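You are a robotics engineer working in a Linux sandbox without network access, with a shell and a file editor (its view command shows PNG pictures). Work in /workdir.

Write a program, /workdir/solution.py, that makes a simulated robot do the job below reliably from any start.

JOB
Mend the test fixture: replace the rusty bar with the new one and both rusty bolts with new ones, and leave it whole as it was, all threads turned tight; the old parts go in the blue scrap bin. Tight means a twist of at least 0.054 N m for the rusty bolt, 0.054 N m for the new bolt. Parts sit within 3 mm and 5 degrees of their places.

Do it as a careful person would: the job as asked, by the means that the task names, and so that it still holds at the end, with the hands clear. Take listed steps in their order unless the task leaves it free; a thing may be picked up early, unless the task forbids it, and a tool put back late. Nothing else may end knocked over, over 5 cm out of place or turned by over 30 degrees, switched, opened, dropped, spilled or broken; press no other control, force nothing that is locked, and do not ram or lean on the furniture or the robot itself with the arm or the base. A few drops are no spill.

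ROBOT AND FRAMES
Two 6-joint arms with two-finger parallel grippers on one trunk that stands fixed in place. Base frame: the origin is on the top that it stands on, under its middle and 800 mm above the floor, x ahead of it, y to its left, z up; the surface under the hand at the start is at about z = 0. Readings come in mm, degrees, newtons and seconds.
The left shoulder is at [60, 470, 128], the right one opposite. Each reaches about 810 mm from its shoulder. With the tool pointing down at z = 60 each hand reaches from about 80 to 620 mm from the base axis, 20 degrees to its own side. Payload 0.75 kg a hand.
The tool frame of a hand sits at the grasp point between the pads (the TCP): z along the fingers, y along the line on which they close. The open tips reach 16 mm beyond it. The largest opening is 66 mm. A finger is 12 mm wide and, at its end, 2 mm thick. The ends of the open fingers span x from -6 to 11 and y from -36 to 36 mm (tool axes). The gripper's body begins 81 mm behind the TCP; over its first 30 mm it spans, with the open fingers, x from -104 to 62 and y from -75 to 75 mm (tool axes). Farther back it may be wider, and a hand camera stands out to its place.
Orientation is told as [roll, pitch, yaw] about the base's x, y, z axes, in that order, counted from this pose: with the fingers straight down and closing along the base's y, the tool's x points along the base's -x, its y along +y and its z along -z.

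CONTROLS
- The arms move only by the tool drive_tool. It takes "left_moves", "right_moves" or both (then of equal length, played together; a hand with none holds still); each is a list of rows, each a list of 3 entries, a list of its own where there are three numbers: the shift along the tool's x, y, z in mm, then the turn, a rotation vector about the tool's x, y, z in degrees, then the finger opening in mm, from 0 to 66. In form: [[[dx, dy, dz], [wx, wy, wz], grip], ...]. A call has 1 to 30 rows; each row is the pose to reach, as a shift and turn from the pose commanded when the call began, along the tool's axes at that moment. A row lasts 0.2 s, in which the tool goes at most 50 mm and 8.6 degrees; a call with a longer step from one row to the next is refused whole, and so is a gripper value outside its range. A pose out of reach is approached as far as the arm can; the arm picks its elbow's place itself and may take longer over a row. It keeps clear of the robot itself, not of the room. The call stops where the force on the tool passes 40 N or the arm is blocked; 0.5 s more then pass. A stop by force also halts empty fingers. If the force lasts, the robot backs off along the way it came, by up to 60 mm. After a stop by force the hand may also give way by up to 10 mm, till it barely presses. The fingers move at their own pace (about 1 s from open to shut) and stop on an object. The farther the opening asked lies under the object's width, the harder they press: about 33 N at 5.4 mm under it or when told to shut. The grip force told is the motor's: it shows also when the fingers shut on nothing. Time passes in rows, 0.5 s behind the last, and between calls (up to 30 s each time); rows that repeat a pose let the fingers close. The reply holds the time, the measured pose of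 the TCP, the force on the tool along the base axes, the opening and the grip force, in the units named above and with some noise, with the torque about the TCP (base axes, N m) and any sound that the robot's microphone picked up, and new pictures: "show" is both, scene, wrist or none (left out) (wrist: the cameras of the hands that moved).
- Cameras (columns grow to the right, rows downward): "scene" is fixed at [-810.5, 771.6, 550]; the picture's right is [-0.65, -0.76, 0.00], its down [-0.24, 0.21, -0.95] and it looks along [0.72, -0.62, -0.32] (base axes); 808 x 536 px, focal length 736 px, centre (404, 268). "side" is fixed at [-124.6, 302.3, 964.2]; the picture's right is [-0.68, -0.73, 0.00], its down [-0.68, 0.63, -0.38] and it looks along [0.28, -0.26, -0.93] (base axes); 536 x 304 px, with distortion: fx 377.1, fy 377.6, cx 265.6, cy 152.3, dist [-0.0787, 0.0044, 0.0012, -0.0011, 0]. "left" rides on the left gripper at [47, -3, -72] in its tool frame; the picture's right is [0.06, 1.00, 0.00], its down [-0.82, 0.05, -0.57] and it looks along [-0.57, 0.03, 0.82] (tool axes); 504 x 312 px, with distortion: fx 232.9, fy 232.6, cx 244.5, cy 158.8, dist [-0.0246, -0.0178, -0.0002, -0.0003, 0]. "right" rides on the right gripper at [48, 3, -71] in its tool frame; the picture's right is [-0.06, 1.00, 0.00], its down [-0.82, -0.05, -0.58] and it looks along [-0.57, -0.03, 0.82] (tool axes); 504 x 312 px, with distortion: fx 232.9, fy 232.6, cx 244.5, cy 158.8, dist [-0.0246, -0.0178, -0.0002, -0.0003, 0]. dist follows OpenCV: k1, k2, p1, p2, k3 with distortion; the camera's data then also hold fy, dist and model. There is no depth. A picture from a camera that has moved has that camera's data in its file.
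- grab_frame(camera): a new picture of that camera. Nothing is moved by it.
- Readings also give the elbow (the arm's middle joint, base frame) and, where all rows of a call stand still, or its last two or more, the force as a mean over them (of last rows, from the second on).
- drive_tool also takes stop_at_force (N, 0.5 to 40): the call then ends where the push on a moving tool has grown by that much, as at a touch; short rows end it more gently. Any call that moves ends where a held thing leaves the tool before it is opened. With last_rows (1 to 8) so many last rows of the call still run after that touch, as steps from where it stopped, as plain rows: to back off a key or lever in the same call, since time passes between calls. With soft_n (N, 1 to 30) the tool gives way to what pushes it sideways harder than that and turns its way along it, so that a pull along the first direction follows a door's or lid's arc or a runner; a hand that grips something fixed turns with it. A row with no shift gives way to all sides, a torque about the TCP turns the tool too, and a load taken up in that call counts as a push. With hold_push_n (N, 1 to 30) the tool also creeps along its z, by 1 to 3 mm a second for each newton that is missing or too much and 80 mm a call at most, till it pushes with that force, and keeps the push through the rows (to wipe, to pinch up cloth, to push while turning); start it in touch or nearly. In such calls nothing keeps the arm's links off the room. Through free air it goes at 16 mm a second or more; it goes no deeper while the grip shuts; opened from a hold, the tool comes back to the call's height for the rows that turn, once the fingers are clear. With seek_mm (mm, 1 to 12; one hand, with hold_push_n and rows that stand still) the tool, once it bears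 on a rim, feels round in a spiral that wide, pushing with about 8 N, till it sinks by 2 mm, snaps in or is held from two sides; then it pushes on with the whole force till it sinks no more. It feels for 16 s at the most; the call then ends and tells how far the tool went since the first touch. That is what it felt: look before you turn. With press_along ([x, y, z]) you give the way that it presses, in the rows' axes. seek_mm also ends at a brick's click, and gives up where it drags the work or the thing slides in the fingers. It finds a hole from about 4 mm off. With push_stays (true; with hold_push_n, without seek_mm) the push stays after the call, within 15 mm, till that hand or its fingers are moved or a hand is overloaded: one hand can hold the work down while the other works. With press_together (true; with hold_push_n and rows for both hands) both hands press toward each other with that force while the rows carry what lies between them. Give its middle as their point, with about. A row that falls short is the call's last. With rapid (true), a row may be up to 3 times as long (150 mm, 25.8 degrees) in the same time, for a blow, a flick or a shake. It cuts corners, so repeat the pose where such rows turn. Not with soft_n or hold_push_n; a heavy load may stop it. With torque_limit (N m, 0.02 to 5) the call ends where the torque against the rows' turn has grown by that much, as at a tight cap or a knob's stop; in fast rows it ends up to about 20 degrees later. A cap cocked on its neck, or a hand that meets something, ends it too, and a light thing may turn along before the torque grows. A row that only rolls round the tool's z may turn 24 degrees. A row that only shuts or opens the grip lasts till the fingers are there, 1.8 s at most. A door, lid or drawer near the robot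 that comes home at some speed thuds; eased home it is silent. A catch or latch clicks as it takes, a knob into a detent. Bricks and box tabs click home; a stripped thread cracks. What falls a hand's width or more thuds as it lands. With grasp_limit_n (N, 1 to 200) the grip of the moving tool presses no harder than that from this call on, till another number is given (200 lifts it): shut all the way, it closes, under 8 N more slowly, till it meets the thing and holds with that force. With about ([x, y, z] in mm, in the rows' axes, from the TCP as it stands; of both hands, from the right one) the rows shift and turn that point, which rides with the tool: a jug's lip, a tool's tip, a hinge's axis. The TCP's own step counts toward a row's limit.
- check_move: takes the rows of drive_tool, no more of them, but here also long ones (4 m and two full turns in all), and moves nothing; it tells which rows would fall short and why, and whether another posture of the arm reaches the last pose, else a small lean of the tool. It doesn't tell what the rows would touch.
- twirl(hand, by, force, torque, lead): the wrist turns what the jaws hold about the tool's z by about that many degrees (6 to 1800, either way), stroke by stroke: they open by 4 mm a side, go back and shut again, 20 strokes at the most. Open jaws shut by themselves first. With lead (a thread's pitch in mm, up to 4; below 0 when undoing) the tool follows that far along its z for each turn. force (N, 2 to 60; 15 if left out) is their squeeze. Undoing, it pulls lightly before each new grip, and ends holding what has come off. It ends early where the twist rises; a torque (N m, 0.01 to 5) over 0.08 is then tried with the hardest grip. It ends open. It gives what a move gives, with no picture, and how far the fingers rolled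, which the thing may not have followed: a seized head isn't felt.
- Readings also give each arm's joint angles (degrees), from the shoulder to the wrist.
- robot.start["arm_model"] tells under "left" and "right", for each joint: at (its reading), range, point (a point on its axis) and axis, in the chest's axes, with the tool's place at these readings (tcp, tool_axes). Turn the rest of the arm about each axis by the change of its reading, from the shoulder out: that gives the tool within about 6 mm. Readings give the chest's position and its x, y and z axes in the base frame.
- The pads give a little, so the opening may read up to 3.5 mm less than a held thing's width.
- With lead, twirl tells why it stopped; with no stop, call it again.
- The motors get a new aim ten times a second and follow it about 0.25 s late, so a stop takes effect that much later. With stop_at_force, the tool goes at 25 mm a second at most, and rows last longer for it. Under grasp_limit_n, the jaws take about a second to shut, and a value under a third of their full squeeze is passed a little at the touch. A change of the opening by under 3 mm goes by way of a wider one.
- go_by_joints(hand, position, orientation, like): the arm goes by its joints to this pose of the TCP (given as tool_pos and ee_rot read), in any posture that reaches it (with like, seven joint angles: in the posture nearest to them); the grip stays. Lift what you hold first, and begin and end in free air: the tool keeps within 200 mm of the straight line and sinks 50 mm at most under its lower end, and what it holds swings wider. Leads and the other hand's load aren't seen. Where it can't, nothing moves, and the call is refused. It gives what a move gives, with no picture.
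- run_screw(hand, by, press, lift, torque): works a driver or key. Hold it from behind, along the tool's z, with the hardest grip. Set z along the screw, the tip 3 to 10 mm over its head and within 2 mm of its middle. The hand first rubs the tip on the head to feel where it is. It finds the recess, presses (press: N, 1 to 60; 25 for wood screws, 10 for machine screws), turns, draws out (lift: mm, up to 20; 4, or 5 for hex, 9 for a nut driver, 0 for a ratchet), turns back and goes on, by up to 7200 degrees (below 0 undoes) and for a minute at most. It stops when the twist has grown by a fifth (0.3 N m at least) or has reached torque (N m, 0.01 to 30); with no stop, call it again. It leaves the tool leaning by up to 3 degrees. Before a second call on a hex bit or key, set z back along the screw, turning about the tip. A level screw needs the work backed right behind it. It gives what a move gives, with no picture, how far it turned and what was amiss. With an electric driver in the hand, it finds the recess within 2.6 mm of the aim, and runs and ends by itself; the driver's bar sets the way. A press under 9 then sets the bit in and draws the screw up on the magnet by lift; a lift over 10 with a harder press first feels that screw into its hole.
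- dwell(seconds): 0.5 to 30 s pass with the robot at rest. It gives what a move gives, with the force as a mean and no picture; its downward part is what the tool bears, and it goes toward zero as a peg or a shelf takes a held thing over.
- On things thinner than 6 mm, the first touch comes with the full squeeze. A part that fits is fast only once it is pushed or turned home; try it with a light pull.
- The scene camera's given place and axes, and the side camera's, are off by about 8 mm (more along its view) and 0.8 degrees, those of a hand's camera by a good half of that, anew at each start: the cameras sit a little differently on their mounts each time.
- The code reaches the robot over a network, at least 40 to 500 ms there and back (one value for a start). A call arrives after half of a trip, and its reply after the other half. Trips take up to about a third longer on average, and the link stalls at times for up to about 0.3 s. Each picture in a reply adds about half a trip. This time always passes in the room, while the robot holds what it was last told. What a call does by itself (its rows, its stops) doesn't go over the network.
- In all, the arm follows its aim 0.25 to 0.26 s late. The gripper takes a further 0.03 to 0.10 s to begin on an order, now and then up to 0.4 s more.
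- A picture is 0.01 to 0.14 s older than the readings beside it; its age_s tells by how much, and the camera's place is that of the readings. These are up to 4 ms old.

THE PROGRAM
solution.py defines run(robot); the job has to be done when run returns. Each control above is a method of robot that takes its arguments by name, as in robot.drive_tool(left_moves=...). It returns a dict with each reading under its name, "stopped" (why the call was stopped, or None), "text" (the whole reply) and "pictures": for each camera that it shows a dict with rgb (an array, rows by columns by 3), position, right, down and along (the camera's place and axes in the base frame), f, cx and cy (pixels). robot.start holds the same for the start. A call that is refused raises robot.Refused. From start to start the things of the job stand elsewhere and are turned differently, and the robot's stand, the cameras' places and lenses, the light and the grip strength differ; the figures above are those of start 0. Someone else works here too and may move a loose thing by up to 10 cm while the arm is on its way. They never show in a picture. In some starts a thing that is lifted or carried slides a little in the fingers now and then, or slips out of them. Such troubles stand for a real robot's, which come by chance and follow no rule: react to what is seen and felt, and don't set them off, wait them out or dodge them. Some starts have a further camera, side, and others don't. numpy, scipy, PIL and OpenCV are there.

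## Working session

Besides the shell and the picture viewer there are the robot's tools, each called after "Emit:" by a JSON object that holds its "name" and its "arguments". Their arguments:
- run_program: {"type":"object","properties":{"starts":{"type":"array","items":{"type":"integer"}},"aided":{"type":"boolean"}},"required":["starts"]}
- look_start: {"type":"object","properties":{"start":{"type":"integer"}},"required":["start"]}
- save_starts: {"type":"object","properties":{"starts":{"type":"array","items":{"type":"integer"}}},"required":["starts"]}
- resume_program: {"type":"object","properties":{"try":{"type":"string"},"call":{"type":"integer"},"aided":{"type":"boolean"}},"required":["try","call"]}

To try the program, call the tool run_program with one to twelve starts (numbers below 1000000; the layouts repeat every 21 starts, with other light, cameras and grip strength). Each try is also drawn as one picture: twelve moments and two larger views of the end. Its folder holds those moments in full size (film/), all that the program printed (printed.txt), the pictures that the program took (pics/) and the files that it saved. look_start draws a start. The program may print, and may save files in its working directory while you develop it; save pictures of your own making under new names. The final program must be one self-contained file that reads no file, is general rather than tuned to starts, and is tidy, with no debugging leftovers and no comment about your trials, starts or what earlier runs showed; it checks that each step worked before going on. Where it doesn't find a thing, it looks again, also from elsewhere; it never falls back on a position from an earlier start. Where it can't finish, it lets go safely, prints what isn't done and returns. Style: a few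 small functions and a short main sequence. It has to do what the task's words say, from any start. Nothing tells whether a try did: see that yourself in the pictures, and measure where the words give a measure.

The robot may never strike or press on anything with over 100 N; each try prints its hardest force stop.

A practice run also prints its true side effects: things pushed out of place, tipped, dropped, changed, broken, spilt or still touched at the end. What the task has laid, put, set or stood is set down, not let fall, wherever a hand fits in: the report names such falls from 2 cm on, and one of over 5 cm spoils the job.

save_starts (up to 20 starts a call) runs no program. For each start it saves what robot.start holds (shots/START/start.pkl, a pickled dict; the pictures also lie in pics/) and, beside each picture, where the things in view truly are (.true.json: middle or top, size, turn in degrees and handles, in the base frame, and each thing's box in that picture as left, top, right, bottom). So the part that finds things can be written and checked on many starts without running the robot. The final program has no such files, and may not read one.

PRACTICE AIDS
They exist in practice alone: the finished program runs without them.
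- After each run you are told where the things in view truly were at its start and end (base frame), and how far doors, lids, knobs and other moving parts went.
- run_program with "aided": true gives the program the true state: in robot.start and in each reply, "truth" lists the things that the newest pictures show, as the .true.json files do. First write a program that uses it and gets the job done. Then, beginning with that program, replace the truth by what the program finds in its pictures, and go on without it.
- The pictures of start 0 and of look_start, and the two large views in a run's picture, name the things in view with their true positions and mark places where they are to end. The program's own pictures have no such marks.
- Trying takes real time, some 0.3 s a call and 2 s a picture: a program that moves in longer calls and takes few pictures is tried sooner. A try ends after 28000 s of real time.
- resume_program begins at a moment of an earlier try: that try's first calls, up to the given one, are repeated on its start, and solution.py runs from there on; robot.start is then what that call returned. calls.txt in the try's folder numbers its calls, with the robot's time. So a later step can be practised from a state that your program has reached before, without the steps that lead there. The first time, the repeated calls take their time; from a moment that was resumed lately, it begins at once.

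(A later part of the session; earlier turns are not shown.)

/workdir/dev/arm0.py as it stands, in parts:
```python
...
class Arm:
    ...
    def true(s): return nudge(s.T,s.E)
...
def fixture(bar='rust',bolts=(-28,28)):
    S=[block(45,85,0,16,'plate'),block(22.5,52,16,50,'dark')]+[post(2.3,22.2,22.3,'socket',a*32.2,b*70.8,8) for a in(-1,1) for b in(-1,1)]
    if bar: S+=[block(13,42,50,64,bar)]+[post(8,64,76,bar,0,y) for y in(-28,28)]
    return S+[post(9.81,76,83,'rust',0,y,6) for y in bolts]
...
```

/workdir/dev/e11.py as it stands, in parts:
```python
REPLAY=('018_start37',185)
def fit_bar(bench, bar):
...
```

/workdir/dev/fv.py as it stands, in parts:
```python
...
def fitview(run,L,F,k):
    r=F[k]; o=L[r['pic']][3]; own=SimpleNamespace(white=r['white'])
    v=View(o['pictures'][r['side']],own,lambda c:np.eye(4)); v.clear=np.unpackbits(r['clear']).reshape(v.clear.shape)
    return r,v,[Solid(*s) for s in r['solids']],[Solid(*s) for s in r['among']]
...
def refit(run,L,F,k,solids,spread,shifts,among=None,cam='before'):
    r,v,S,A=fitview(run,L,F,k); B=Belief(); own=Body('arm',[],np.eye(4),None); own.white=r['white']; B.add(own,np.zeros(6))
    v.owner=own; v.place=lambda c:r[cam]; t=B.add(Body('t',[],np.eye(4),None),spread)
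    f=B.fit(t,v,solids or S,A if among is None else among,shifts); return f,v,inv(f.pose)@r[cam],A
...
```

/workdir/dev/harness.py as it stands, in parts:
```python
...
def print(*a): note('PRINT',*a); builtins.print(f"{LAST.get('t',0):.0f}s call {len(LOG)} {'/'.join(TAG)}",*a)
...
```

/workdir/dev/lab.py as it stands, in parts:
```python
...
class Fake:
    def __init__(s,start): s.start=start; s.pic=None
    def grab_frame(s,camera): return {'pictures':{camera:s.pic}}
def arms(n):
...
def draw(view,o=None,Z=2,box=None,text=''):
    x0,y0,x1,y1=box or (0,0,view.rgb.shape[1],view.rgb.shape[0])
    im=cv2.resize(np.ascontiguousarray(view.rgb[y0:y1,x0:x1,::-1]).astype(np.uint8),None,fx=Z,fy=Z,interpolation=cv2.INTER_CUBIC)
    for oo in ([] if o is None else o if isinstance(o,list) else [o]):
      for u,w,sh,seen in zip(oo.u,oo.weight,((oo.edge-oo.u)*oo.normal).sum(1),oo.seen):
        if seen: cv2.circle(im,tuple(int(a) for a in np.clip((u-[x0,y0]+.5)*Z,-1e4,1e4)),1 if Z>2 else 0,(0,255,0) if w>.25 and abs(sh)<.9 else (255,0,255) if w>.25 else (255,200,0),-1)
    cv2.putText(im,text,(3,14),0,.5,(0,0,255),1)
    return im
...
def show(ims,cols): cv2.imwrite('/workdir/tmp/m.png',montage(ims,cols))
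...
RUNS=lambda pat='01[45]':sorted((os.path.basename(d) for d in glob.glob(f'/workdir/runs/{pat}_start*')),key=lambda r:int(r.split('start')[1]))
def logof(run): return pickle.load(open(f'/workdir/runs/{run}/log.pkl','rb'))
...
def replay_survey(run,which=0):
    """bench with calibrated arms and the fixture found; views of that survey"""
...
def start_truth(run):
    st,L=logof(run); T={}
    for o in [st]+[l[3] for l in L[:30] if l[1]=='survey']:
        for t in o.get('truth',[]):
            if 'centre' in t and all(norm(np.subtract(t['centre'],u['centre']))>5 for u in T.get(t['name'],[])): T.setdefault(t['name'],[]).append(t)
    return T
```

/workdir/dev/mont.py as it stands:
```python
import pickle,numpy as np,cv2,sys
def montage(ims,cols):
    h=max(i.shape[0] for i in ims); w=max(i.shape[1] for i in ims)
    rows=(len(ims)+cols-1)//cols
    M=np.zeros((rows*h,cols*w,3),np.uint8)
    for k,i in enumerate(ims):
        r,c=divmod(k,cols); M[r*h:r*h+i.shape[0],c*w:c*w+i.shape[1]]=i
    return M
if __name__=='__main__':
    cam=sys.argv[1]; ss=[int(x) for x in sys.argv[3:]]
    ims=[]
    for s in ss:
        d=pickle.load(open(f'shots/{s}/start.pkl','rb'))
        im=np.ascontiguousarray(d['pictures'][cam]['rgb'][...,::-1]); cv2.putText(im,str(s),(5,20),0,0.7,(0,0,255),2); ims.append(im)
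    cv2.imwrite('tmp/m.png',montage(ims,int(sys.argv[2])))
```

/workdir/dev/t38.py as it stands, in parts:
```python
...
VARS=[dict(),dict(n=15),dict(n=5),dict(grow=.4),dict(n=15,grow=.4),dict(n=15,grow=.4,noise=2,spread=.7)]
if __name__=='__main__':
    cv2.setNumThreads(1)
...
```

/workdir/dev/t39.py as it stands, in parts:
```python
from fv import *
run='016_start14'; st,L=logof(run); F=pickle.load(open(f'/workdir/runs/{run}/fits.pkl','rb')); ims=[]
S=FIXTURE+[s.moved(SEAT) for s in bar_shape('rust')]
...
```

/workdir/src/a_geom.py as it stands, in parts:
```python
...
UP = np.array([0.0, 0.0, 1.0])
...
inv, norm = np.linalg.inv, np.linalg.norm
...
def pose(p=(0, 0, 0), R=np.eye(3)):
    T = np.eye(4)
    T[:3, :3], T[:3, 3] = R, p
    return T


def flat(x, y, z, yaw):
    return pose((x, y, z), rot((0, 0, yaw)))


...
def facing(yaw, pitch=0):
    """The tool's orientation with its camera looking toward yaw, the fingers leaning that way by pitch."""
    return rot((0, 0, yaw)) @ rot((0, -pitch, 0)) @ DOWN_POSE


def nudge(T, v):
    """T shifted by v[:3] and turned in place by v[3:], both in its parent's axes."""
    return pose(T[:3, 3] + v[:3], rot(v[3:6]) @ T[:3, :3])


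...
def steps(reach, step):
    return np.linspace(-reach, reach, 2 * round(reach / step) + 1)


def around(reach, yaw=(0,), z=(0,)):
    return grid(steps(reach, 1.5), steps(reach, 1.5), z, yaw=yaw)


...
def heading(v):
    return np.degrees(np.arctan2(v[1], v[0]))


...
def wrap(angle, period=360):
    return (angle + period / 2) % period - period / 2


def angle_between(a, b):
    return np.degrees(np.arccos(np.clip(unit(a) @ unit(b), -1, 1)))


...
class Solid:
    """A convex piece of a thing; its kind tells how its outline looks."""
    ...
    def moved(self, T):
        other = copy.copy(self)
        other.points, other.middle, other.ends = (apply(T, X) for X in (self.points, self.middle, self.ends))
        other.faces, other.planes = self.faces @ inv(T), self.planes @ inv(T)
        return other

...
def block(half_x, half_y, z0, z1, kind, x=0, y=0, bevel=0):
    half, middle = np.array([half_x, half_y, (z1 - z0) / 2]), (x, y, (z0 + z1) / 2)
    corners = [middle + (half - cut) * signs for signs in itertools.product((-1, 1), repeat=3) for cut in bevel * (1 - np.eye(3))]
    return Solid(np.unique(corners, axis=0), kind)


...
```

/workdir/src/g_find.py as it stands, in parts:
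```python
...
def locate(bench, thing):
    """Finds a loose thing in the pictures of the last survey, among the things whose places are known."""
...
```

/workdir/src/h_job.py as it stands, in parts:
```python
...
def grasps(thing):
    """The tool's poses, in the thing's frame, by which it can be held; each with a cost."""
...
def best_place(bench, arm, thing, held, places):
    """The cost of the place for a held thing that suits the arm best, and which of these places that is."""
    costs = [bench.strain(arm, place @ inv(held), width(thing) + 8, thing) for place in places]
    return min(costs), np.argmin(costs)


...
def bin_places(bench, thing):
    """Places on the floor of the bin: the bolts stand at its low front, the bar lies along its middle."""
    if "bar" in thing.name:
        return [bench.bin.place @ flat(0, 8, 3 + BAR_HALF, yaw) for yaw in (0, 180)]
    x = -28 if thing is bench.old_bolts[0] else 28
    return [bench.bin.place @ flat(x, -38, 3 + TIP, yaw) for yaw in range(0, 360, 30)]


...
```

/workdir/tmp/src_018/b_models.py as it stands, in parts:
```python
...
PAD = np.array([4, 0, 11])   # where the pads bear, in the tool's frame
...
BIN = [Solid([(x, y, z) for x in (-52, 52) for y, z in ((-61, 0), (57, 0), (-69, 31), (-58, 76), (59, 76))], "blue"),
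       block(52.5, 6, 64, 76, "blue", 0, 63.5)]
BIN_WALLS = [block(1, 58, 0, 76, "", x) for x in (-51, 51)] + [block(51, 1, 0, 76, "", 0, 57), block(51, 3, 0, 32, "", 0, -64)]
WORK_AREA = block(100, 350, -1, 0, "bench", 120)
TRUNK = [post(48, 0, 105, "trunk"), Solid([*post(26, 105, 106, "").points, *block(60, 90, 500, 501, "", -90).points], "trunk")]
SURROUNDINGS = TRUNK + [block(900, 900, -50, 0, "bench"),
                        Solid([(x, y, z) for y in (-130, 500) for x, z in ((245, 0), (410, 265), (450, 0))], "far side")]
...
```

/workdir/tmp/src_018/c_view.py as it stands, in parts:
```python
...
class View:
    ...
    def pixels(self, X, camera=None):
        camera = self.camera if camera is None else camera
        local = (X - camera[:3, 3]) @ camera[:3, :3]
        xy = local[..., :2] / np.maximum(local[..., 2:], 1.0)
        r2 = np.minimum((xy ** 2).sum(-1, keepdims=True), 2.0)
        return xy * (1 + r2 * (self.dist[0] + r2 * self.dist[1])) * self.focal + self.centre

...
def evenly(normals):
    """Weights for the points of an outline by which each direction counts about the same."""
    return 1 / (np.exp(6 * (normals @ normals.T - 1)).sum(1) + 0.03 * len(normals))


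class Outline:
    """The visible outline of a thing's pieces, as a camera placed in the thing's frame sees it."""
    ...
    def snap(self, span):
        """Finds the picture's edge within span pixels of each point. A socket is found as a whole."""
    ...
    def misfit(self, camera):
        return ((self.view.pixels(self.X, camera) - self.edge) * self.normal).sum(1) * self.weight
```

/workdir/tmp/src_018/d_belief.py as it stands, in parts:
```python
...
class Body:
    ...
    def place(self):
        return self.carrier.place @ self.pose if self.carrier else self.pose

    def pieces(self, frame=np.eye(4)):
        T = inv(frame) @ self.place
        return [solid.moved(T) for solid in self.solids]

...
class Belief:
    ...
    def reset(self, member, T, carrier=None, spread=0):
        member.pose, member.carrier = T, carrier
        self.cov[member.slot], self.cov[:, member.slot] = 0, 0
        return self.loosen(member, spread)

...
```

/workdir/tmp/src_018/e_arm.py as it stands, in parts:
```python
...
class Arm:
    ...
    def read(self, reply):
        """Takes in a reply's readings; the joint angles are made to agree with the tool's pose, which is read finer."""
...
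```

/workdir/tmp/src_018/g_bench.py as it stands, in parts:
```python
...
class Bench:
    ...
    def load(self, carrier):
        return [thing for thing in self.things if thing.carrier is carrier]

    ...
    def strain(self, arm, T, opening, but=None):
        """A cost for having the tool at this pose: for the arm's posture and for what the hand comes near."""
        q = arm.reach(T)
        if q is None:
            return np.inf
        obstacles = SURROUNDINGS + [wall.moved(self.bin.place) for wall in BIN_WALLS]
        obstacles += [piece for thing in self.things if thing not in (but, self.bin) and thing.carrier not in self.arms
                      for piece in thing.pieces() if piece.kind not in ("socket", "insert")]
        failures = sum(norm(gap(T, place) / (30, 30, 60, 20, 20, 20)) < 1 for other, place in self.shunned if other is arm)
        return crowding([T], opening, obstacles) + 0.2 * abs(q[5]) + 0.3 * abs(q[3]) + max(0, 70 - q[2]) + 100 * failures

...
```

```bash
cd /workdir/dev && grep -h "scrap bin" ../runs/018_start*/out.txt | cut -c1-200 | head -40; python - <<'E'
import json,glob
for f in sorted(glob.glob('/workdir/shots/0/pics/*.true.json'))[:1]:
    for t in json.load(open(f))['things']: print(t)
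E
```

```text
  40.4   22     located scrap bin at [  48.5 -292.     0. ] -97 0.0 T([49.0, -290.0, 38.0], -95.0, 0)
 195.5   82     poor22 scrap bin 0.48/82/2.6
 195.5   82     fit22 scrap bin 0.48/82/2.6 d [-1.4 -0.8 -0.7] at [  42.3 -290.1    0. ] -95 0.0 T([49.0, -290.0, 38.0], -95.0, 0)
 195.5   82 > set_down rusty bolt scrap bin
 341.3  149     poor26 scrap bin 0.46/95/2.9
 341.3  149     fit26 scrap bin 0.46/95/2.9 d [ 0.1 -7.6  3.1] at [  41.  -291.1   -0. ] -95 0.0 T([49.0, -290.0, 38.0], -95.0, 0)
 341.3  149 > set_down rusty bolt scrap bin
 374.4  168     poor30 scrap bin 0.50/81/2.5
 374.4  168     fit30 scrap bin 0.50/81/2.5 d [-5.8  3.   5.3] at [  43.3 -289.9   -0. ] -95 0.0 T([49.0, -290.0, 38.0], -95.0, 0)
 374.4  168 > set_down rusty bar scrap bin
  45.1   22     located scrap bin at [ 120.5 -134.5    0. ] -97 0.0 T([121.0, -134.0, 38.0], -96.0, 0)
 210.8   82     fit22 scrap bin 0.60/121/2.6 d [ 1.3 -1.7  0.1] at [ 112.  -135.7   -0. ] -97 0.0 T([121.0, -134.0, 38.0], -96.0, 0)
 210.8   82 > set_down rusty bolt scrap bin
 373.4  156     poor26 scrap bin 0.48/98/2.0
 373.4  156     fit26 scrap bin 0.48/98/2.0 d [-1.8  1.1  7. ] at [ 111.6 -132.7   -0. ] -96 0.0 T([121.0, -134.0, 38.0], -96.0, 0)
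 373.4  156 > set_down rusty bolt scrap bin
 413.9  178     fit30 scrap bin 0.54/97/3.5 d [-7.8 -2.   4.8] at [ 112.2 -129.8   -0. ] -96 0.0 T([121.0, -134.0, 38.0], -96.0, 0)
 413.9  178 > set_down rusty bar scrap bin
  37.2   22     located scrap bin at [  99.5 -257.5    0. ] -83 0.0 T([104.0, -259.0, 38.0], -82.0, 0)
 185.1   81     fit22 scrap bin 0.52/86/2.0 d [-5.1 -0.3  1.6] at [  97.2 -255.5   -0. ] -82 0.0 T([104.0, -259.0, 38.0], -82.0, 0)
 185.1   81 > set_down rusty bolt scrap bin
 321.0  150     fit26 scrap bin 0.53/98/2.8 d [-1.5  5.7  9.8] at [  98.  -254.1   -0. ] -84 0.0 T([101.0, -252.0, 38.0], -84.0, 0)
 321.0  150 > set_down rusty bolt scrap bin
 350.8  169     fit30 scrap bin 0.54/85/1.8 d [-3.9  0.6  3.4] at [ 101.5 -250.1   -0. ] -84 0.0 T([101.0, -252.0, 38.0], -84.0, 0)
 350.8  169 > set_down rusty bar scrap bin
  37.7   22     located scrap bin at [  93.5 -281.5    0. ] -117 0.0 T([93.0, -278.0, 38.0], -117.0, 0)
 178.3   78     fit22 scrap bin 0.59/101/2.4 d [ 0.5 -1.6  1.1] at [  86.5 -280.9   -0. ] -118 0.0 T([93.0, -278.0, 38.0], -117.0, 0)
 178.3   78 > set_down rusty bolt scrap bin
 317.1  146     fit26 scrap bin 0.63/99/0.9 d [-0.8  2.9 -0.1] at [  88.3 -280.1    0. ] -118 0.0 T([93.0, -278.0, 38.0], -117.0, 0)
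 317.1  146 > set_down rusty bolt scrap bin
 347.3  165     fit30 scrap bin 0.58/102/1.7 d [-4.3  0.1 -0.2] at [  89.  -280.2    0. ] -118 0.0 T([93.0, -278.0, 38.0], -117.0, 0)
 347.3  165 > set_down rusty bar scrap bin
{'name': 'new bar', 'centre': [176.0, 276.0, 13.0], 'size': [84.0, 26.0, 26.0], 'yaw': -154.0, 'tilt': 0, 'foot_top_z': [0.0, 26.0], 'box': [269, -84, 313, 2]}
{'name': 'new bolt', 'centre': [202.0, 59.0, 20.0], 'size': [17.0, 20.0, 41.0], 'yaw': 3.0, 'tilt': 0, 'foot_top_z': [0.0, 41.0], 'box': [100, -32, 128, -14]}
{'name': 'new bolt', 'centre': [45.0, 290.0, 20.0], 'size': [17.0, 20.0, 41.0], 'yaw': 25.0, 'tilt': 0, 'foot_top_z': [0.0, 41.0]}
{'name': 'rusty bar', 'centre': [120.0, -20.0, 63.0], 'size': [84.0, 26.0, 26.0], 'yaw': -90.0, 'tilt': 0, 'foot_top_z': [50.0, 76.0], 'box': [19, -92, 70, -47]}
{'name': 'rusty bolt', 'centre': [120.0, 8.0, 63.0], 'size': [17.0, 20.0, 41.0], 'yaw': -90.0, 'tilt': 0, 'foot_top_z': [42.0, 83.0]}
{'name': 'rusty bolt', 'centre': [120.0, -48.0, 63.0], 'size': [17.0, 20.0, 41.0], 'yaw': -90.0, 'tilt': 0, 'foot_top_z': [42.0, 83.0]}
{'name': 'blue scrap bin', 'top': [55.0, -216.0, 3.0], 'size': [88.0, 104.0], 'yaw': -123.0}
{'name': 'fixture leaflet', 'centre': [364.0, 201.0, 133.0], 'size': [420.0, 193.0, 265.0], 'yaw': -86.0, 'tilt': 0, 'foot_top_z': [0.0, 265.0], 'box': [-9, 40, 459, 269]}
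{'name': 'test fixture', 'centre': [120.0, -20.0, 27.0], 'size': [170.0, 90.0, 54.0], 'yaw': -90.0, 'tilt': 0, 'foot_top_z': [0.0, 54.0], 'box': [-9, -109, 131, -19]}
{'name': 'vise release button', 'centre': [515.0, -23.0, 48.0], 'handles': [[511.0, -23.0, 48.0]], 'moves': 'slides', 'axis': [1.0, 0.0, 0.0], 'now': -0.0, 'shut_open': [0.0, 6.0]}
{'name': 'parts bin', 'centre': [432.0, -161.0, 38.0], 'size': [105.0, 139.0, 76.0], 'yaw': -92.0, 'tilt': 0, 'foot_top_z': [0.0, 76.0], 'box': [-23, 93, 53, 153]}
{'name': 'vise jaw', 'centre': [564.0, 46.0, 33.0], 'handles': [[564.0, 50.0, 58.0]], 'moves': 'slides', 'axis': [0.0, -1.0, 0.0], 'now': 61.6, 'shut_open': [0.0, 97.0]}
{'name': 'test block', 'centre': [563.0, 91.0, 43.0], 'size': [62.0, 56.0, 67.0], 'yaw': -90.0, 'tilt': 0, 'foot_top_z': [9.0, 76.0]}
{'name': 'vise handle', 'centre': [564.0, -136.0, 47.0], 'handles': [[564.0, -175.0, 47.0]], 'moves': 'turns', 'axis': [0.0, -1.0, 0.0], 'pivot': [564.0, 35.0, 47.0], 'now': 0.0, 'shut_open': [0.0, 360.0]}
{'name': 'blue scrap bin', 'centre': [55.0, -216.0, 38.0], 'size': [105.0, 139.0, 76.0], 'yaw': -123.0, 'tilt': 0, 'foot_top_z': [0.0, 76.0], 'box': [19, -5, 159, 106]}
{'name': 'spares board', 'centre': [37.0, 173.0, 12.0], 'size': [130.0, 110.0, 24.0], 'yaw': -88.0, 'tilt': 0, 'foot_top_z': [0.0, 24.0]}
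```

```bash
cd /workdir/dev && cat > t41.py <<'E'
from lab import *
ims=[]
for run,idx in (('018_start34',(82,156,178)),('018_start35',(81,169)),('018_start37',(78,))):
    st,L=logof(run)
    for i in idx:
        j=[k for k in range(i-3,i+1) if L[k][3].get('pictures') and L[k][0]=='grab_frame'][-1]
        p=list(L[j][3]['pictures'].values())[0]; im=cv2.resize(np.ascontiguousarray(p['rgb'][...,::-1]),None,fx=1.5,fy=1.5,interpolation=cv2.INTER_CUBIC); cv2.putText(im,f'{run} {j}',(3,14),0,.5,(0,0,255)); ims.append(im)
show(ims,2)
E
python t41.py
```

```text
(no output)
```

View /workdir/tmp/m.png

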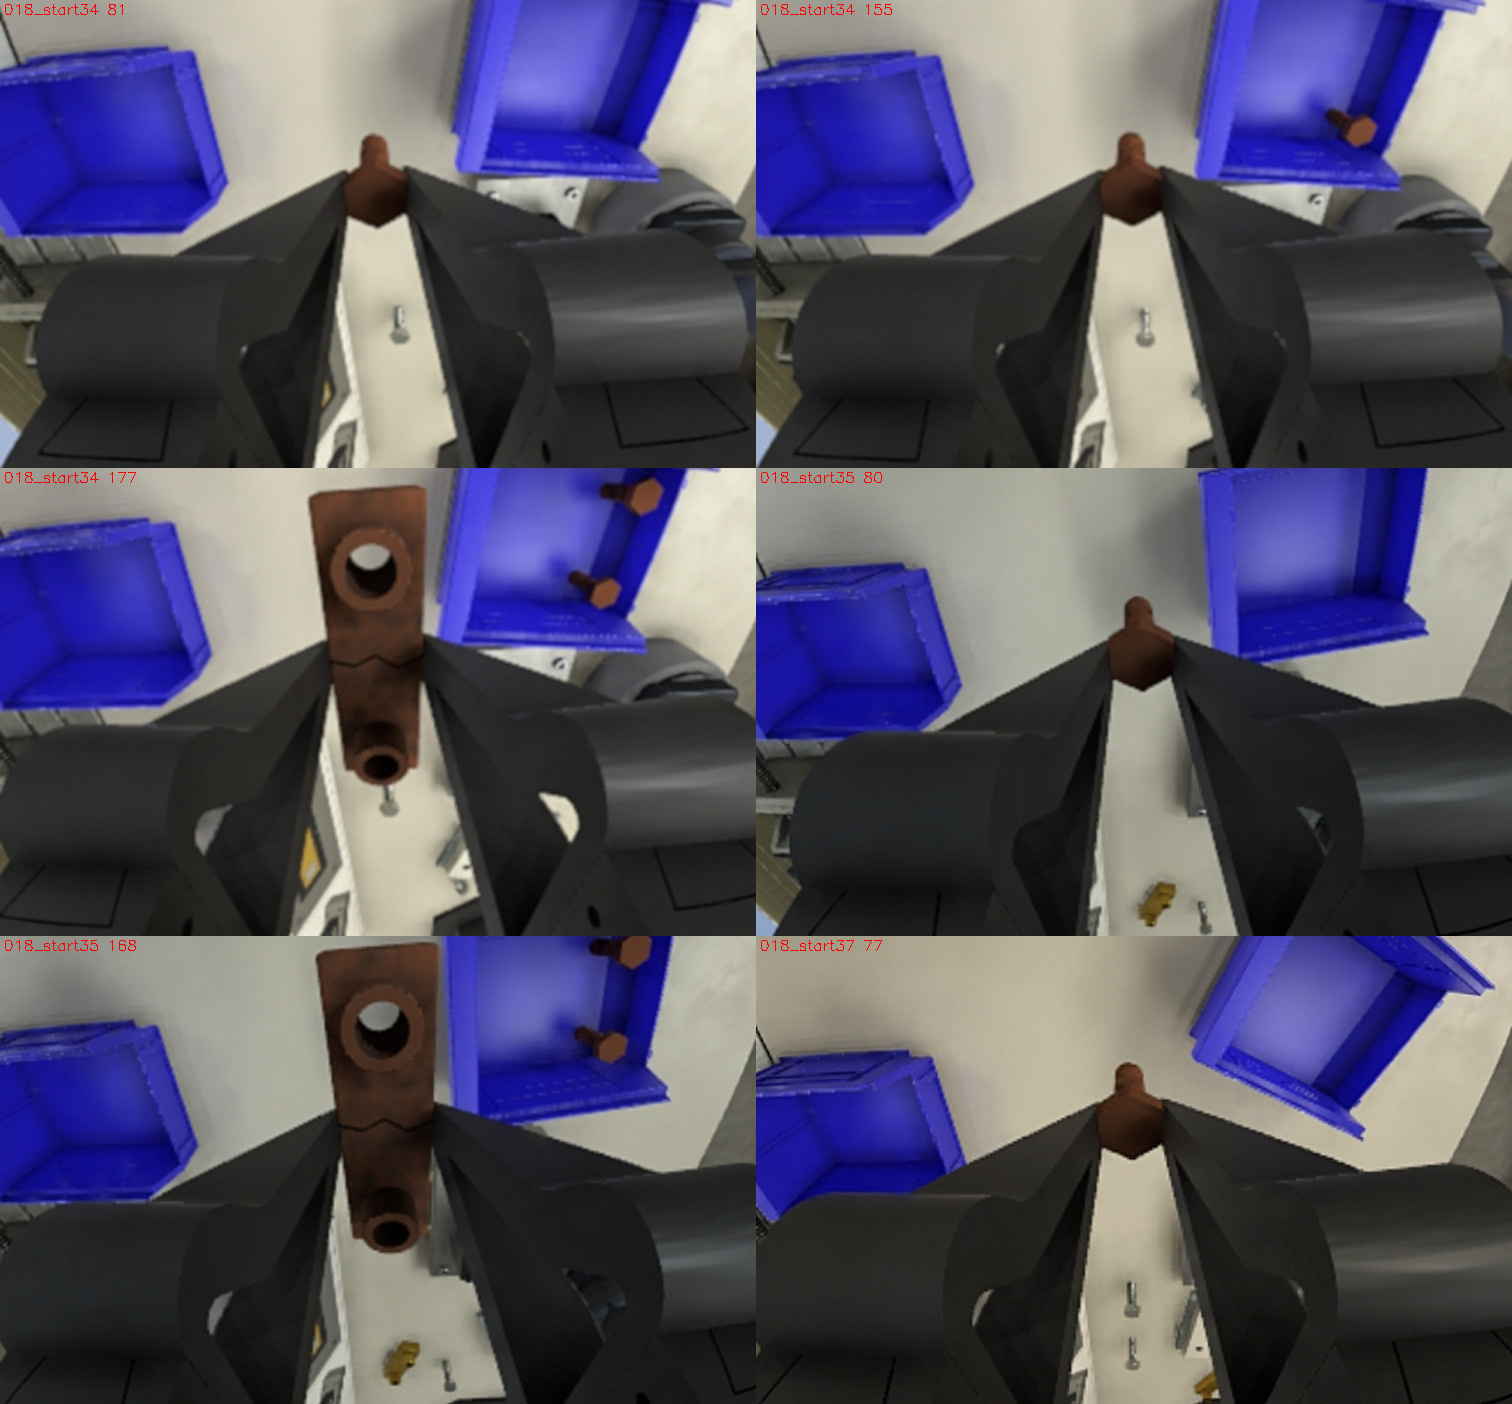

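```bash
cd /workdir/dev && cat > t42.py <<'E'
from lab import *
from scipy.optimize import least_squares
cv2.setNumThreads(1)
def model(p):
    wx,f0,f1,fz,ft,b0,b1,bl,lz,lx,wx0=p
    side=lambda s:Solid([(s*(x if z>5 else x-(wx-wx0)),y,z) for x in (wx-4,wx) for y,z in ((f0,0),(b0,0),(f1,fz),(ft,76),(b1,76))],'blue')
    return [side(-1),side(1),Solid([(s*(lx if z>5 else wx0-1),y,z) for s in(-1,1) for y,z in((f0,0),(b0,0),(f1,fz),(b0,fz))],'blue'),block(wx-2,2,0,76,'blue',0,b0-2),block(wx,(bl-b1)/2+2,lz,76,'blue',0,(bl+b1)/2-2)]
p0=np.array([52,-61,-69,31,-58,57,59,69.5,64,50,52.])
if __name__=='__main__':
    D=[]
    for run in RUNS('018')+RUNS('016'):
        b,V=replay_survey(run); T=start_truth(run); t=T['blue scrap bin'][0]; off=b.fixture.pose[:2,3]-T['test fixture'][0]['centre'][:2]
        P=flat(*(np.array(t['centre'][:2])+off),0,t['yaw'])
        for v in V:
            if v.owner is b.right:
                cam=inv(P)@v.camera; o=Outline(model(p0),v,cam).snap(2)
                if o.seen.sum()>70 and v.pixels(P[:3,3])[1]<200: D.append((v,cam,run))
    for run in RUNS('018'):
        st,L=logof(run); F=pickle.load(open(f'/workdir/runs/{run}/fits.pkl','rb'))
        import fv
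        for k,r in enumerate(F):
            if 'bin' in r['name']:
                r,v,S,A=fv.fitview(run,L,F,k); D.append((v,r['after'],run))
    print(len(D))
    p=p0.copy(); Z=np.zeros((len(D),6)); S=np.array([4,4,3,.6,.6,2])
    camof=lambda i,z:inv(nudge(np.eye(4),z*S))@D[i][1]
    for it,span in enumerate((6,5,4,3,3,2,2,2)):
        M=model(p); H=np.eye(len(p))/25; g=(p-p0)/25; parts=[]; sh=[]
        for i,(v,cam,run) in enumerate(D):
            c=camof(i,Z[i]); o=Outline(M,v,c).snap(span); r=o.misfit(c); w=1/(1+(r*3/span)**2)
            Jz=np.array([o.misfit(camof(i,Z[i]+1e-3*e))-r for e in np.eye(6)])/1e-3
            # parameter derivative: affine weights of each point in its piece
            Jp=np.zeros((len(p),len(r))); X0=o.X.copy()
            W=[]
            for x,k in zip(X0,o.piece):
                P=M[k].points; best=None
                d=P[None]-P[:,None]; t=np.clip(((x-P[:,None])*d).sum(-1)/((d*d).sum(-1)+1e-9),0,1); e=norm(P[:,None]+t[...,None]*d-x,axis=-1); a,b_=np.unravel_index(e.argmin(),e.shape); W.append((k,a,b_,t[a,b_]))
            for j in range(len(p)):
                M2=model(p+np.eye(len(p))[j]*.01); o.X=np.array([M2[k].points[a]*(1-t)+M2[k].points[b_]*t for k,a,b_,t in W]); Jp[j]=(o.misfit(c)-r)/.01
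            o.X=X0; A=(Jz*w)@Jz.T*.3+np.eye(6); B=(Jz*w)@Jp.T*.3; a=(Jz*w)@r*.3+Z[i]
            H+=(Jp*w)@Jp.T*.3-B.T@inv(A)@B; g+=(Jp*w)@r*.3-B.T@inv(A)@a; parts.append((A,B,a))
            good=(o.weight>.25)&(abs(r)<.9*o.weight); cn=evenly(o.normal)*o.seen; sh.append(cn@good/(cn.sum()+.2))
        dp=-np.linalg.solve(H,g)*(it>0); p+=dp
        for i,(A,B,a) in enumerate(parts): Z[i]-=np.linalg.solve(A,a+B@dp)
        print(span,p.round(1),np.mean(sh).round(2),np.min(sh).round(2),(Z*S).mean(0).round(1))
    print(np.sqrt(np.diag(inv(H))).round(1))
    ims=[]
    for i in np.linspace(0,len(D)-1,9).astype(int):
        v=D[i][0]; o=Outline(model(p),v,camof(i,Z[i])).snap(2); u=o.u[o.seen]; c=((u.min(0)+u.max(0))/2).round().astype(int); R=(110,80)
        x0=int(np.clip(c[0]-R[0],0,504-2*R[0])); y0=int(np.clip(c[1]-R[1],0,312-2*R[1])); ims.append(cv2.resize(draw(v,o,3,(x0,y0,x0+2*R[0],y0+2*R[1]),f'{D[i][2]} {sh[i]:.2f}'),None,fx=.75,fy=.75,interpolation=cv2.INTER_AREA))
    show(ims,3)
E
time python t42.py
```

```text
35
6 [ 52.  -61.  -69.   31.  -58.   57.   59.   69.5  64.   50.   52. ] 0.4 0.07 [ 0.4 -0.3 -0.1 -0.1  0.1 -0.1]
5 [ 51.7 -56.4 -68.7  34.  -58.1  57.6  57.1  68.7  62.   50.   51.6] 0.74 0.38 [ 0.6  0.1  0.   0.   0.  -0. ]
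4 [ 51.8 -53.1 -68.8  34.2 -58.2  57.6  56.7  68.6  61.6  50.   51.7] 0.82 0.42 [ 0.6  0.1  0.   0.   0.  -0. ]
3 [ 51.8 -52.5 -68.7  34.3 -58.4  57.6  56.4  68.6  61.2  50.   51.8] 0.83 0.41 [ 0.6  0.1  0.   0.   0.  -0. ]
3 [ 51.7 -51.3 -68.8  34.1 -58.5  57.7  56.1  68.6  61.1  50.1  51.8] 0.83 0.43 [ 0.6  0.1  0.1  0.   0.  -0. ]
2 [ 51.7 -52.8 -68.7  34.3 -58.7  57.7  55.9  68.6  60.9  49.9  51.8] 0.83 0.42 [0.6 0.1 0.1 0.  0.  0. ]
2 [ 51.7 -54.  -68.6  34.3 -58.7  57.8  55.7  68.6  60.8  49.8  51.8] 0.83 0.4 [0.6 0.1 0.1 0.  0.  0. ]
2 [ 51.7 -54.9 -68.6  34.3 -58.8  57.8  55.3  68.6  60.8  49.7  51.8] 0.83 0.4 [0.6 0.1 0.1 0.  0.  0. ]
[0.2 2.6 0.8 0.8 0.8 0.7 1.3 0.7 1.1 4.4 0.2]
real	1m0.038s
user	0m59.019s
sys	0m1.095s
```

View /workdir/tmp/m.png

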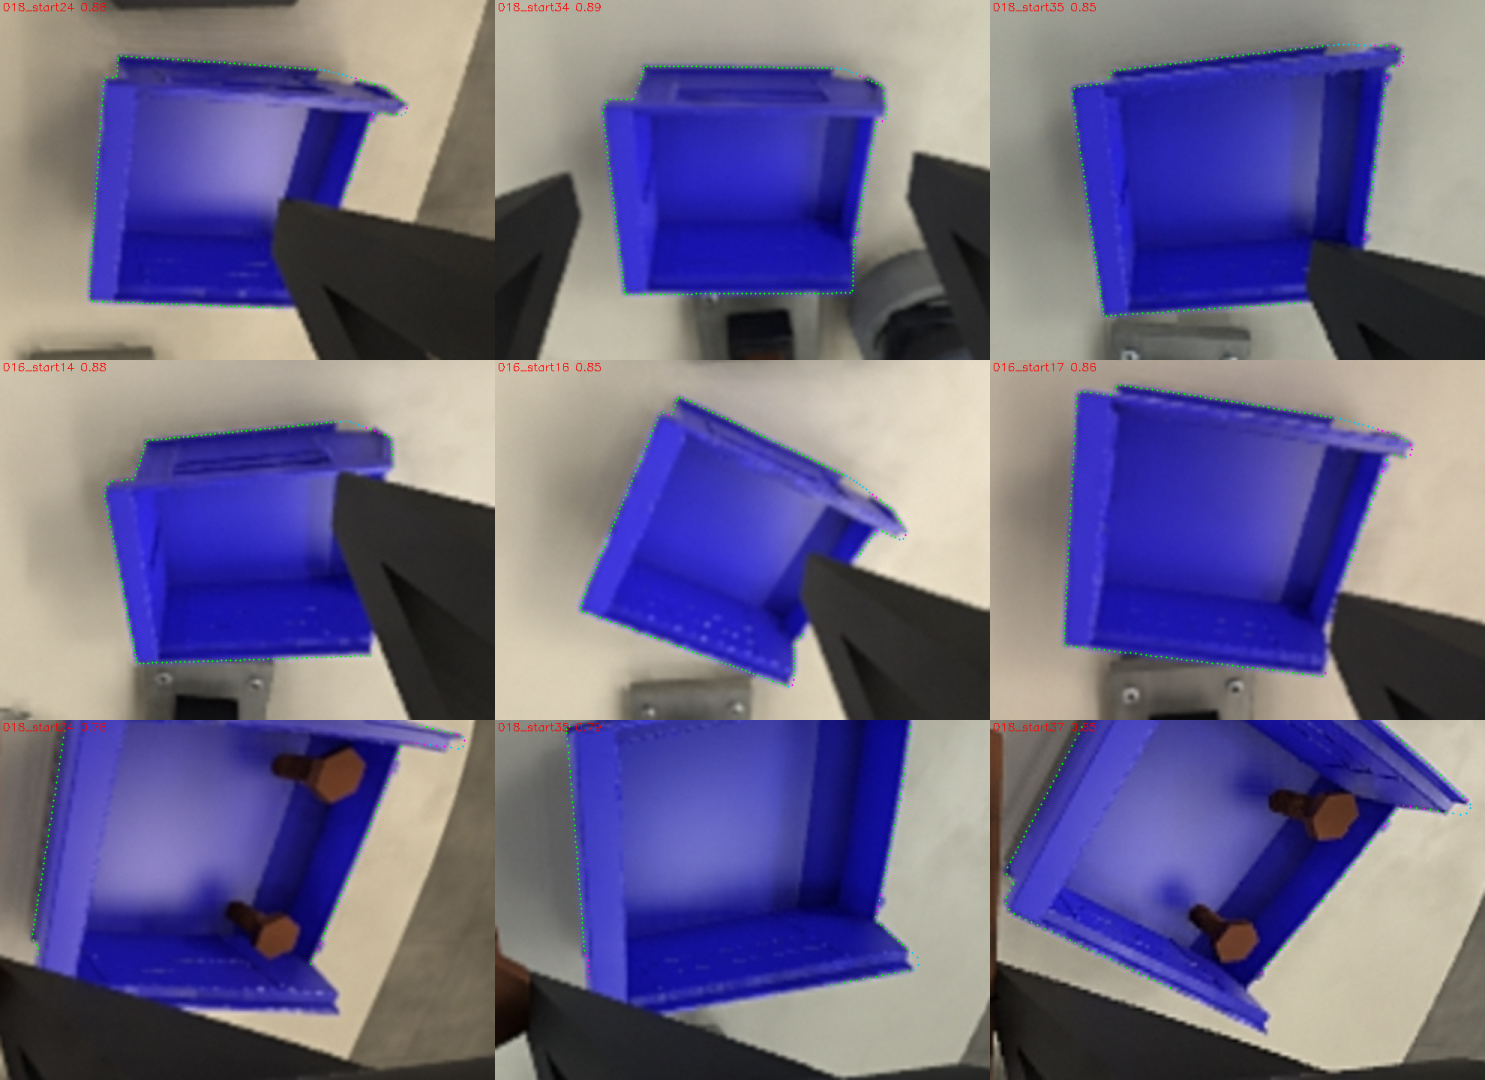

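```bash
cd /workdir/dev && cat > t43.py <<'E'
from lab import *
import fv,t42
p=np.array([51.7,-52,-68.6,34.3,-58.7,57.8,56,68.6,61,50,51.7]); M=t42.model(p); ims=[]
for run,k in (('018_start24',30),('018_start35',22),('018_start35',30),('018_start37',30),('018_start34',30),('018_start34',22)):
    st,L=logof(run); F=pickle.load(open(f'/workdir/runs/{run}/fits.pkl','rb'))
    f,v,cam,A=fv.refit(run,L,F,k,M,[6,6,3,.6,.6,3],around(9,steps(4,4)),among=[],cam='after')
    g=np.stack(np.meshgrid(np.arange(-80,80,.35),np.arange(-80,80,.35)),-1); X=np.dstack([g,np.full(g.shape[:2],3)])
    im=cv2.remap(v.rgb[...,::-1].astype(np.uint8),v.pixels(X,cam).astype(np.float32),None,cv2.INTER_CUBIC)
    for a in range(-60,61,10):
        for b in range(-60,61,10): cv2.circle(im,(int((a+80)/.35),int((b+80)/.35)),2 if a*b==0 else 1,(0,255,255),-1)
    cv2.putText(im,f'{run} {f.share:.2f} {f.pose[:3,3].round(1)}',(3,14),0,.5,(0,0,255)); ims.append(im)
show(ims,3)
E
time python t43.py
```

```text
real	0m2.397s
user	0m2.251s
sys	0m0.316s
```

View /workdir/tmp/m.png

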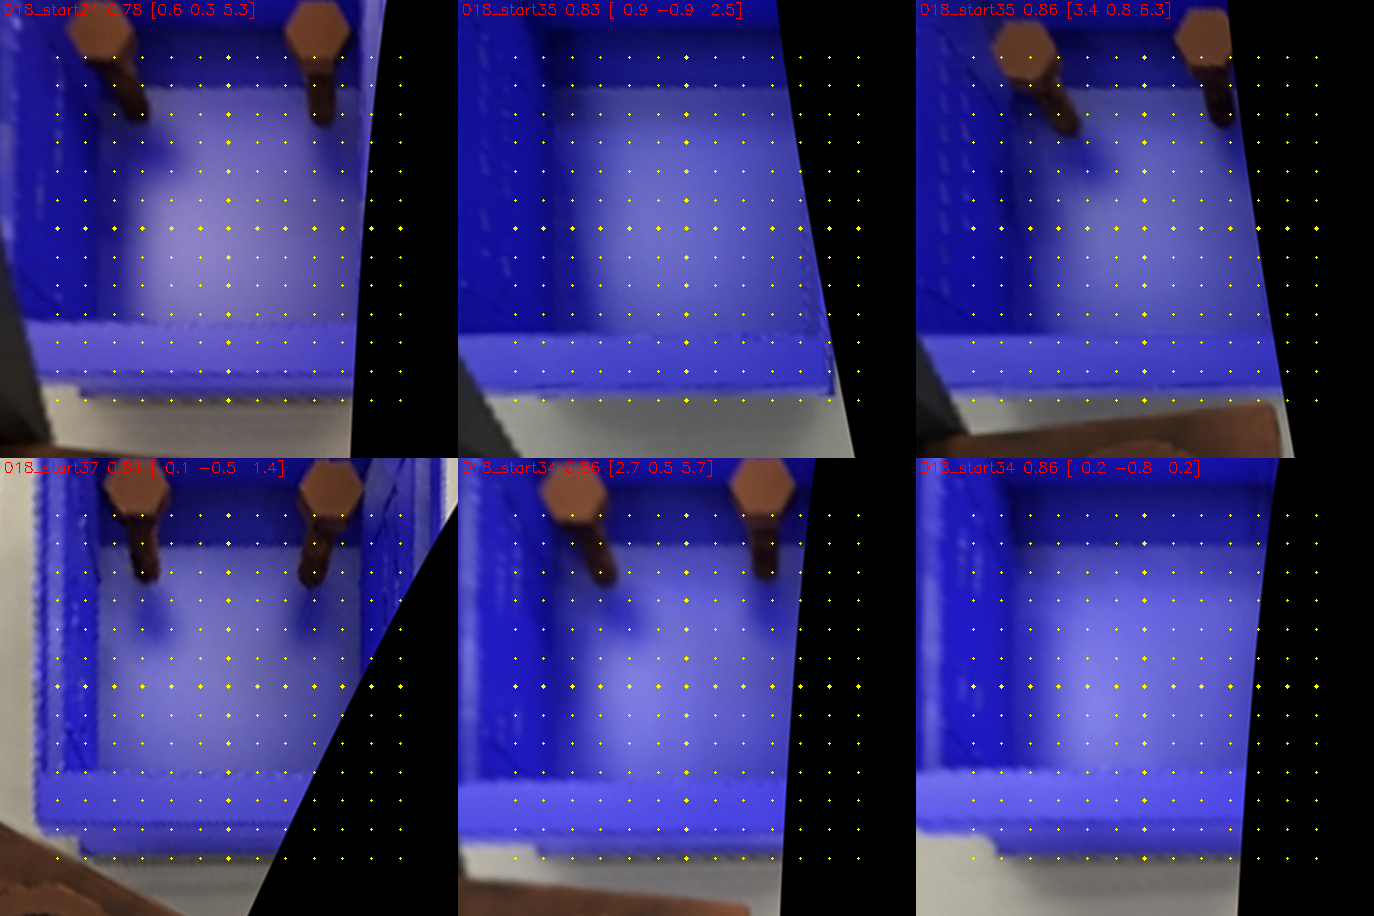

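```bash
cd /workdir && python - <<'E'
import re
def sub(f,a,b):
    s=open(f).read(); assert s.count(a)==1,(f,a,s.count(a)); open(f,'w').write(s.replace(a,b))
s=open('src/b_models.py').read()
i=s.index('BIN = ['); j=s.index('WORK_AREA')
s=s[:i]+'''BIN = [block(51.5, 52, 0, 3, "blue", 0, 3), block(50, 1.5, 0, 76, "blue", 0, 56.3), block(51.7, 6.8, 61, 76, "blue", 0, 61.8)]
BIN += [prism(xs, [(-52, 0), (57.8, 0), (-68.6, 34.3), (-58.7, 76), (57.8, 76)], "blue") for xs in ((-51.7, -46), (46, 51.7))]
BIN += [prism((-50, 50), [(-52, 0), (-47, 0), (-68.6, 34.3), (-66, 34.3)], "blue")]
'''+s[j:]
open('src/b_models.py','w').write(s)
open('src/a_geom.py','a').write('''

def prism(xs, profile, kind):
    return Solid([(x, y, z) for x in xs for y, z in profile], kind)
''')
sub('src/g_bench.py','''        obstacles = SURROUNDINGS + [wall.moved(self.bin.place) for wall in BIN_WALLS]
        obstacles += [piece for thing in self.things if thing not in (but, self.bin) and thing.carrier not in self.arms
                      for piece in thing.pieces() if piece.kind not in ("socket", "insert")]
''','''        obstacles = SURROUNDINGS + [piece for thing in self.things if thing is not but and thing.carrier not in self.arms
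                                    for piece in thing.pieces() if piece.kind not in ("socket", "insert")]
''')
sub('src/h_job.py','x = -28 if thing is bench.old_bolts[0] else 28','x = -25 if thing is bench.old_bolts[0] else 25')
E
tail -12 src/a_geom.py
cd dev && cat > t44.py <<'E'
from lab import *
import fv
from multiprocessing import Pool
def one(run):
    b,V=replay_survey(run); T=start_truth(run); off=b.fixture.pose[:2,3]-T['test fixture'][0]['centre'][:2]
    b.views=V; locate(b,b.bin); t=T['blue scrap bin'][0]
    s=f"{run} bin err {(b.bin.pose[:2,3]-off-t['centre'][:2]).round(1)} {wrap(heading(b.bin.pose[:3,0])-t['yaw']):.0f}"
    if run[:3]=='018':
        st,L=logof(run); F=pickle.load(open(f'/workdir/runs/{run}/fits.pkl','rb'))
        for k,r in enumerate(F):
            if 'bin' in r['name']:
                f,v,cam,A=fv.refit(run,L,F,k,BIN,[6,6,3,.6,.6,3],around(9,steps(4,4)),among=[]); s+=f' {f.share:.2f}/{f.length}'
    for bolt in b.old_bolts:
        bolt.carrier=b.right; bolt.pose=pose(PAD,facing(0).T); P=bin_places(b,bolt); c,k=best_place(b,b.right,bolt,bolt.pose,P); s+=f' | {c:.0f} yaw {heading(-(P[k]@inv(bolt.pose))[:3,0]):.0f}'
        b.belief.reset(bolt,inv(b.bin.place)@P[k],b.bin)
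    for arm in b.arms:
      for g,c in grasps(b.old_bar):
        c2=b.strain(arm,b.old_bar.place@g,42,b.old_bar); c3=best_place(b,arm,b.old_bar,inv(g),bin_places(b,b.old_bar))[0]
        if c+c2+c3<900: s+=f' [{arm.side[0]} {heading(-(b.old_bar.place@g)[:3,0]):.0f} p{angle_between(-g[:3,2],UP):.0f} {c2:.0f}+{c3:.0f}]'
    return s
if __name__=='__main__':
    cv2.setNumThreads(1)
    with Pool(2) as p: print('\n'.join(p.map(one,RUNS('01[4568]'),1)))
E
time python t44.py
```

```text
    corners = [middle + (half - cut) * signs for signs in itertools.product((-1, 1), repeat=3) for cut in bevel * (1 - np.eye(3))]
    return Solid(np.unique(corners, axis=0), kind)


def post(radius, z0, z1, kind, x=0, y=0, sides=16):
    a = np.arange(sides) * 2 * np.pi / sides
    return Solid([(x + radius * c, y + radius * s, z) for c, s in zip(np.cos(a), np.sin(a))
                  for z in (z0, z1)], kind)


def prism(xs, profile, kind):
    return Solid([(x, y, z) for x in xs for y, z in profile], kind)
014_start1 bin err [-11.3 -23.1] 86 | 21 yaw 13 | 35 yaw -167 [l -90 p25 14+614] [r -90 p20 54+412] [r 90 p25 13+366] [r 90 p0 11+222]
014_start2 bin err [-0.1 -0.9] -3 | 41 yaw -107 | 16 yaw 73 [r -90 p20 54+395] [r 90 p25 16+376] [r 90 p0 11+231] [r 90 p20 21+395]
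014_start3 bin err [-0.7 -1.1] -2 | 41 yaw -97 | 15 yaw 83 [r -90 p20 54+396] [r 90 p25 15+376] [r 90 p0 11+232] [r 90 p20 21+396]
014_start4 bin err [ 1.  -0.8] 1 | 43 yaw -113 | 12 yaw 67 [r -90 p20 54+398] [r 90 p25 16+375] [r 90 p0 11+233] [r 90 p20 21+398]
015_start5 bin err [-16.8  -1.3] -93 | 35 yaw -157 | 22 yaw 23 [r -90 p20 54+388] [r 90 p25 14+376] [r 90 p0 10+223] [r 90 p20 28+388]
015_start6 bin err [-1.  -2.6] 0 | 61 yaw 80 | 10 yaw 80 [r 90 p25 13+373] [r 90 p0 11+233]
015_start7 bin err [-2.3 -1.3] -1 | 61 yaw 77 | 10 yaw 77 [r 89 p25 13+373] [r 89 p0 10+232]
015_start8 bin err [ 1.  -0.1] -1 | 61 yaw 73 | 11 yaw 73 [r -90 p20 54+400] [r 90 p25 16+375] [r 90 p0 11+232] [r 90 p20 21+400]
015_start9 bin err [-1.5  0.4] 0 | 43 yaw -70 | 13 yaw 110 [r 89 p25 13+373] [r 89 p0 12+229]
015_start10 bin err [-2.6 -2.1] 3 | 36 yaw -63 | 21 yaw 117 [r -91 p20 54+411] [r 89 p25 15+367] [r 89 p0 10+222] [r 89 p20 21+411]
015_start11 bin err [ 1.9 -1.4] 1 | 61 yaw 100 | 10 yaw 100 [r -90 p20 54+401] [r 90 p25 16+374] [r 90 p0 11+231] [r 90 p20 21+401]
015_start12 bin err [ 1.1 -0.2] 0 | 42 yaw -97 | 13 yaw 83 [r -90 p0 43+228] [r -90 p20 54+404] [r 90 p25 17+373] [r 90 p0 11+228] [r 90 p20 21+404]
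015_start13 bin err [-0.4 -1.5] -1 | 61 yaw 83 | 10 yaw 83 [r 90 p25 13+373] [r 90 p0 11+233]
016_start14 bin err [0.4 0. ] -1 | 62 yaw 97 | 12 yaw 97 [r -90 p20 54+403] [r 90 p25 16+374] [r 90 p0 11+229] [r 90 p20 21+403]
016_start15 bin err [ 2.4 -1.3] 2 | 43 yaw -117 | 13 yaw 63 [r -90 p20 54+397] [r 90 p25 16+375] [r 90 p0 11+233] [r 90 p20 21+397]
016_start16 bin err [ 0.3 -1.2] -0 | 41 yaw -117 | 16 yaw 63 [r -90 p20 54+395] [r 90 p25 15+376] [r 90 p0 11+231] [r 90 p20 21+395]
016_start17 bin err [-1.1 -1. ] 0 | 43 yaw -103 | 12 yaw 77 [r -91 p20 54+399] [r 89 p25 16+375] [r 89 p0 11+234] [r 89 p20 21+399]
018_start24 bin err [-1.3 -0.7] -2 0.84/99 0.82/94 0.81/96 | 42 yaw -97 | 14 yaw 83 [r -90 p20 54+396] [r 90 p25 15+375] [r 90 p0 11+232] [r 90 p20 21+396]
018_start34 bin err [ 0.4 -1.5] -1 0.83/138 0.84/108 0.83/105 | 61 yaw 83 | 10 yaw 83 [r -90 p20 54+401] [r 90 p25 13+373] [r 90 p0 11+233]
018_start35 bin err [-1.8  1.7] -1 0.83/93 0.84/98 0.84/92 | 62 yaw 97 | 11 yaw 97 [r -90 p20 54+403] [r 90 p25 15+374] [r 90 p0 11+230] [r 90 p20 21+403]
018_start37 bin err [ 1.3 -0.2] -0 0.82/119 0.86/116 0.84/118 | 41 yaw -117 | 15 yaw 63 [r -90 p20 54+395] [r 90 p25 15+376] [r 90 p0 11+231] [r 90 p20 21+395]
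real	0m30.065s
user	0m54.031s
sys	0m1.579s
```

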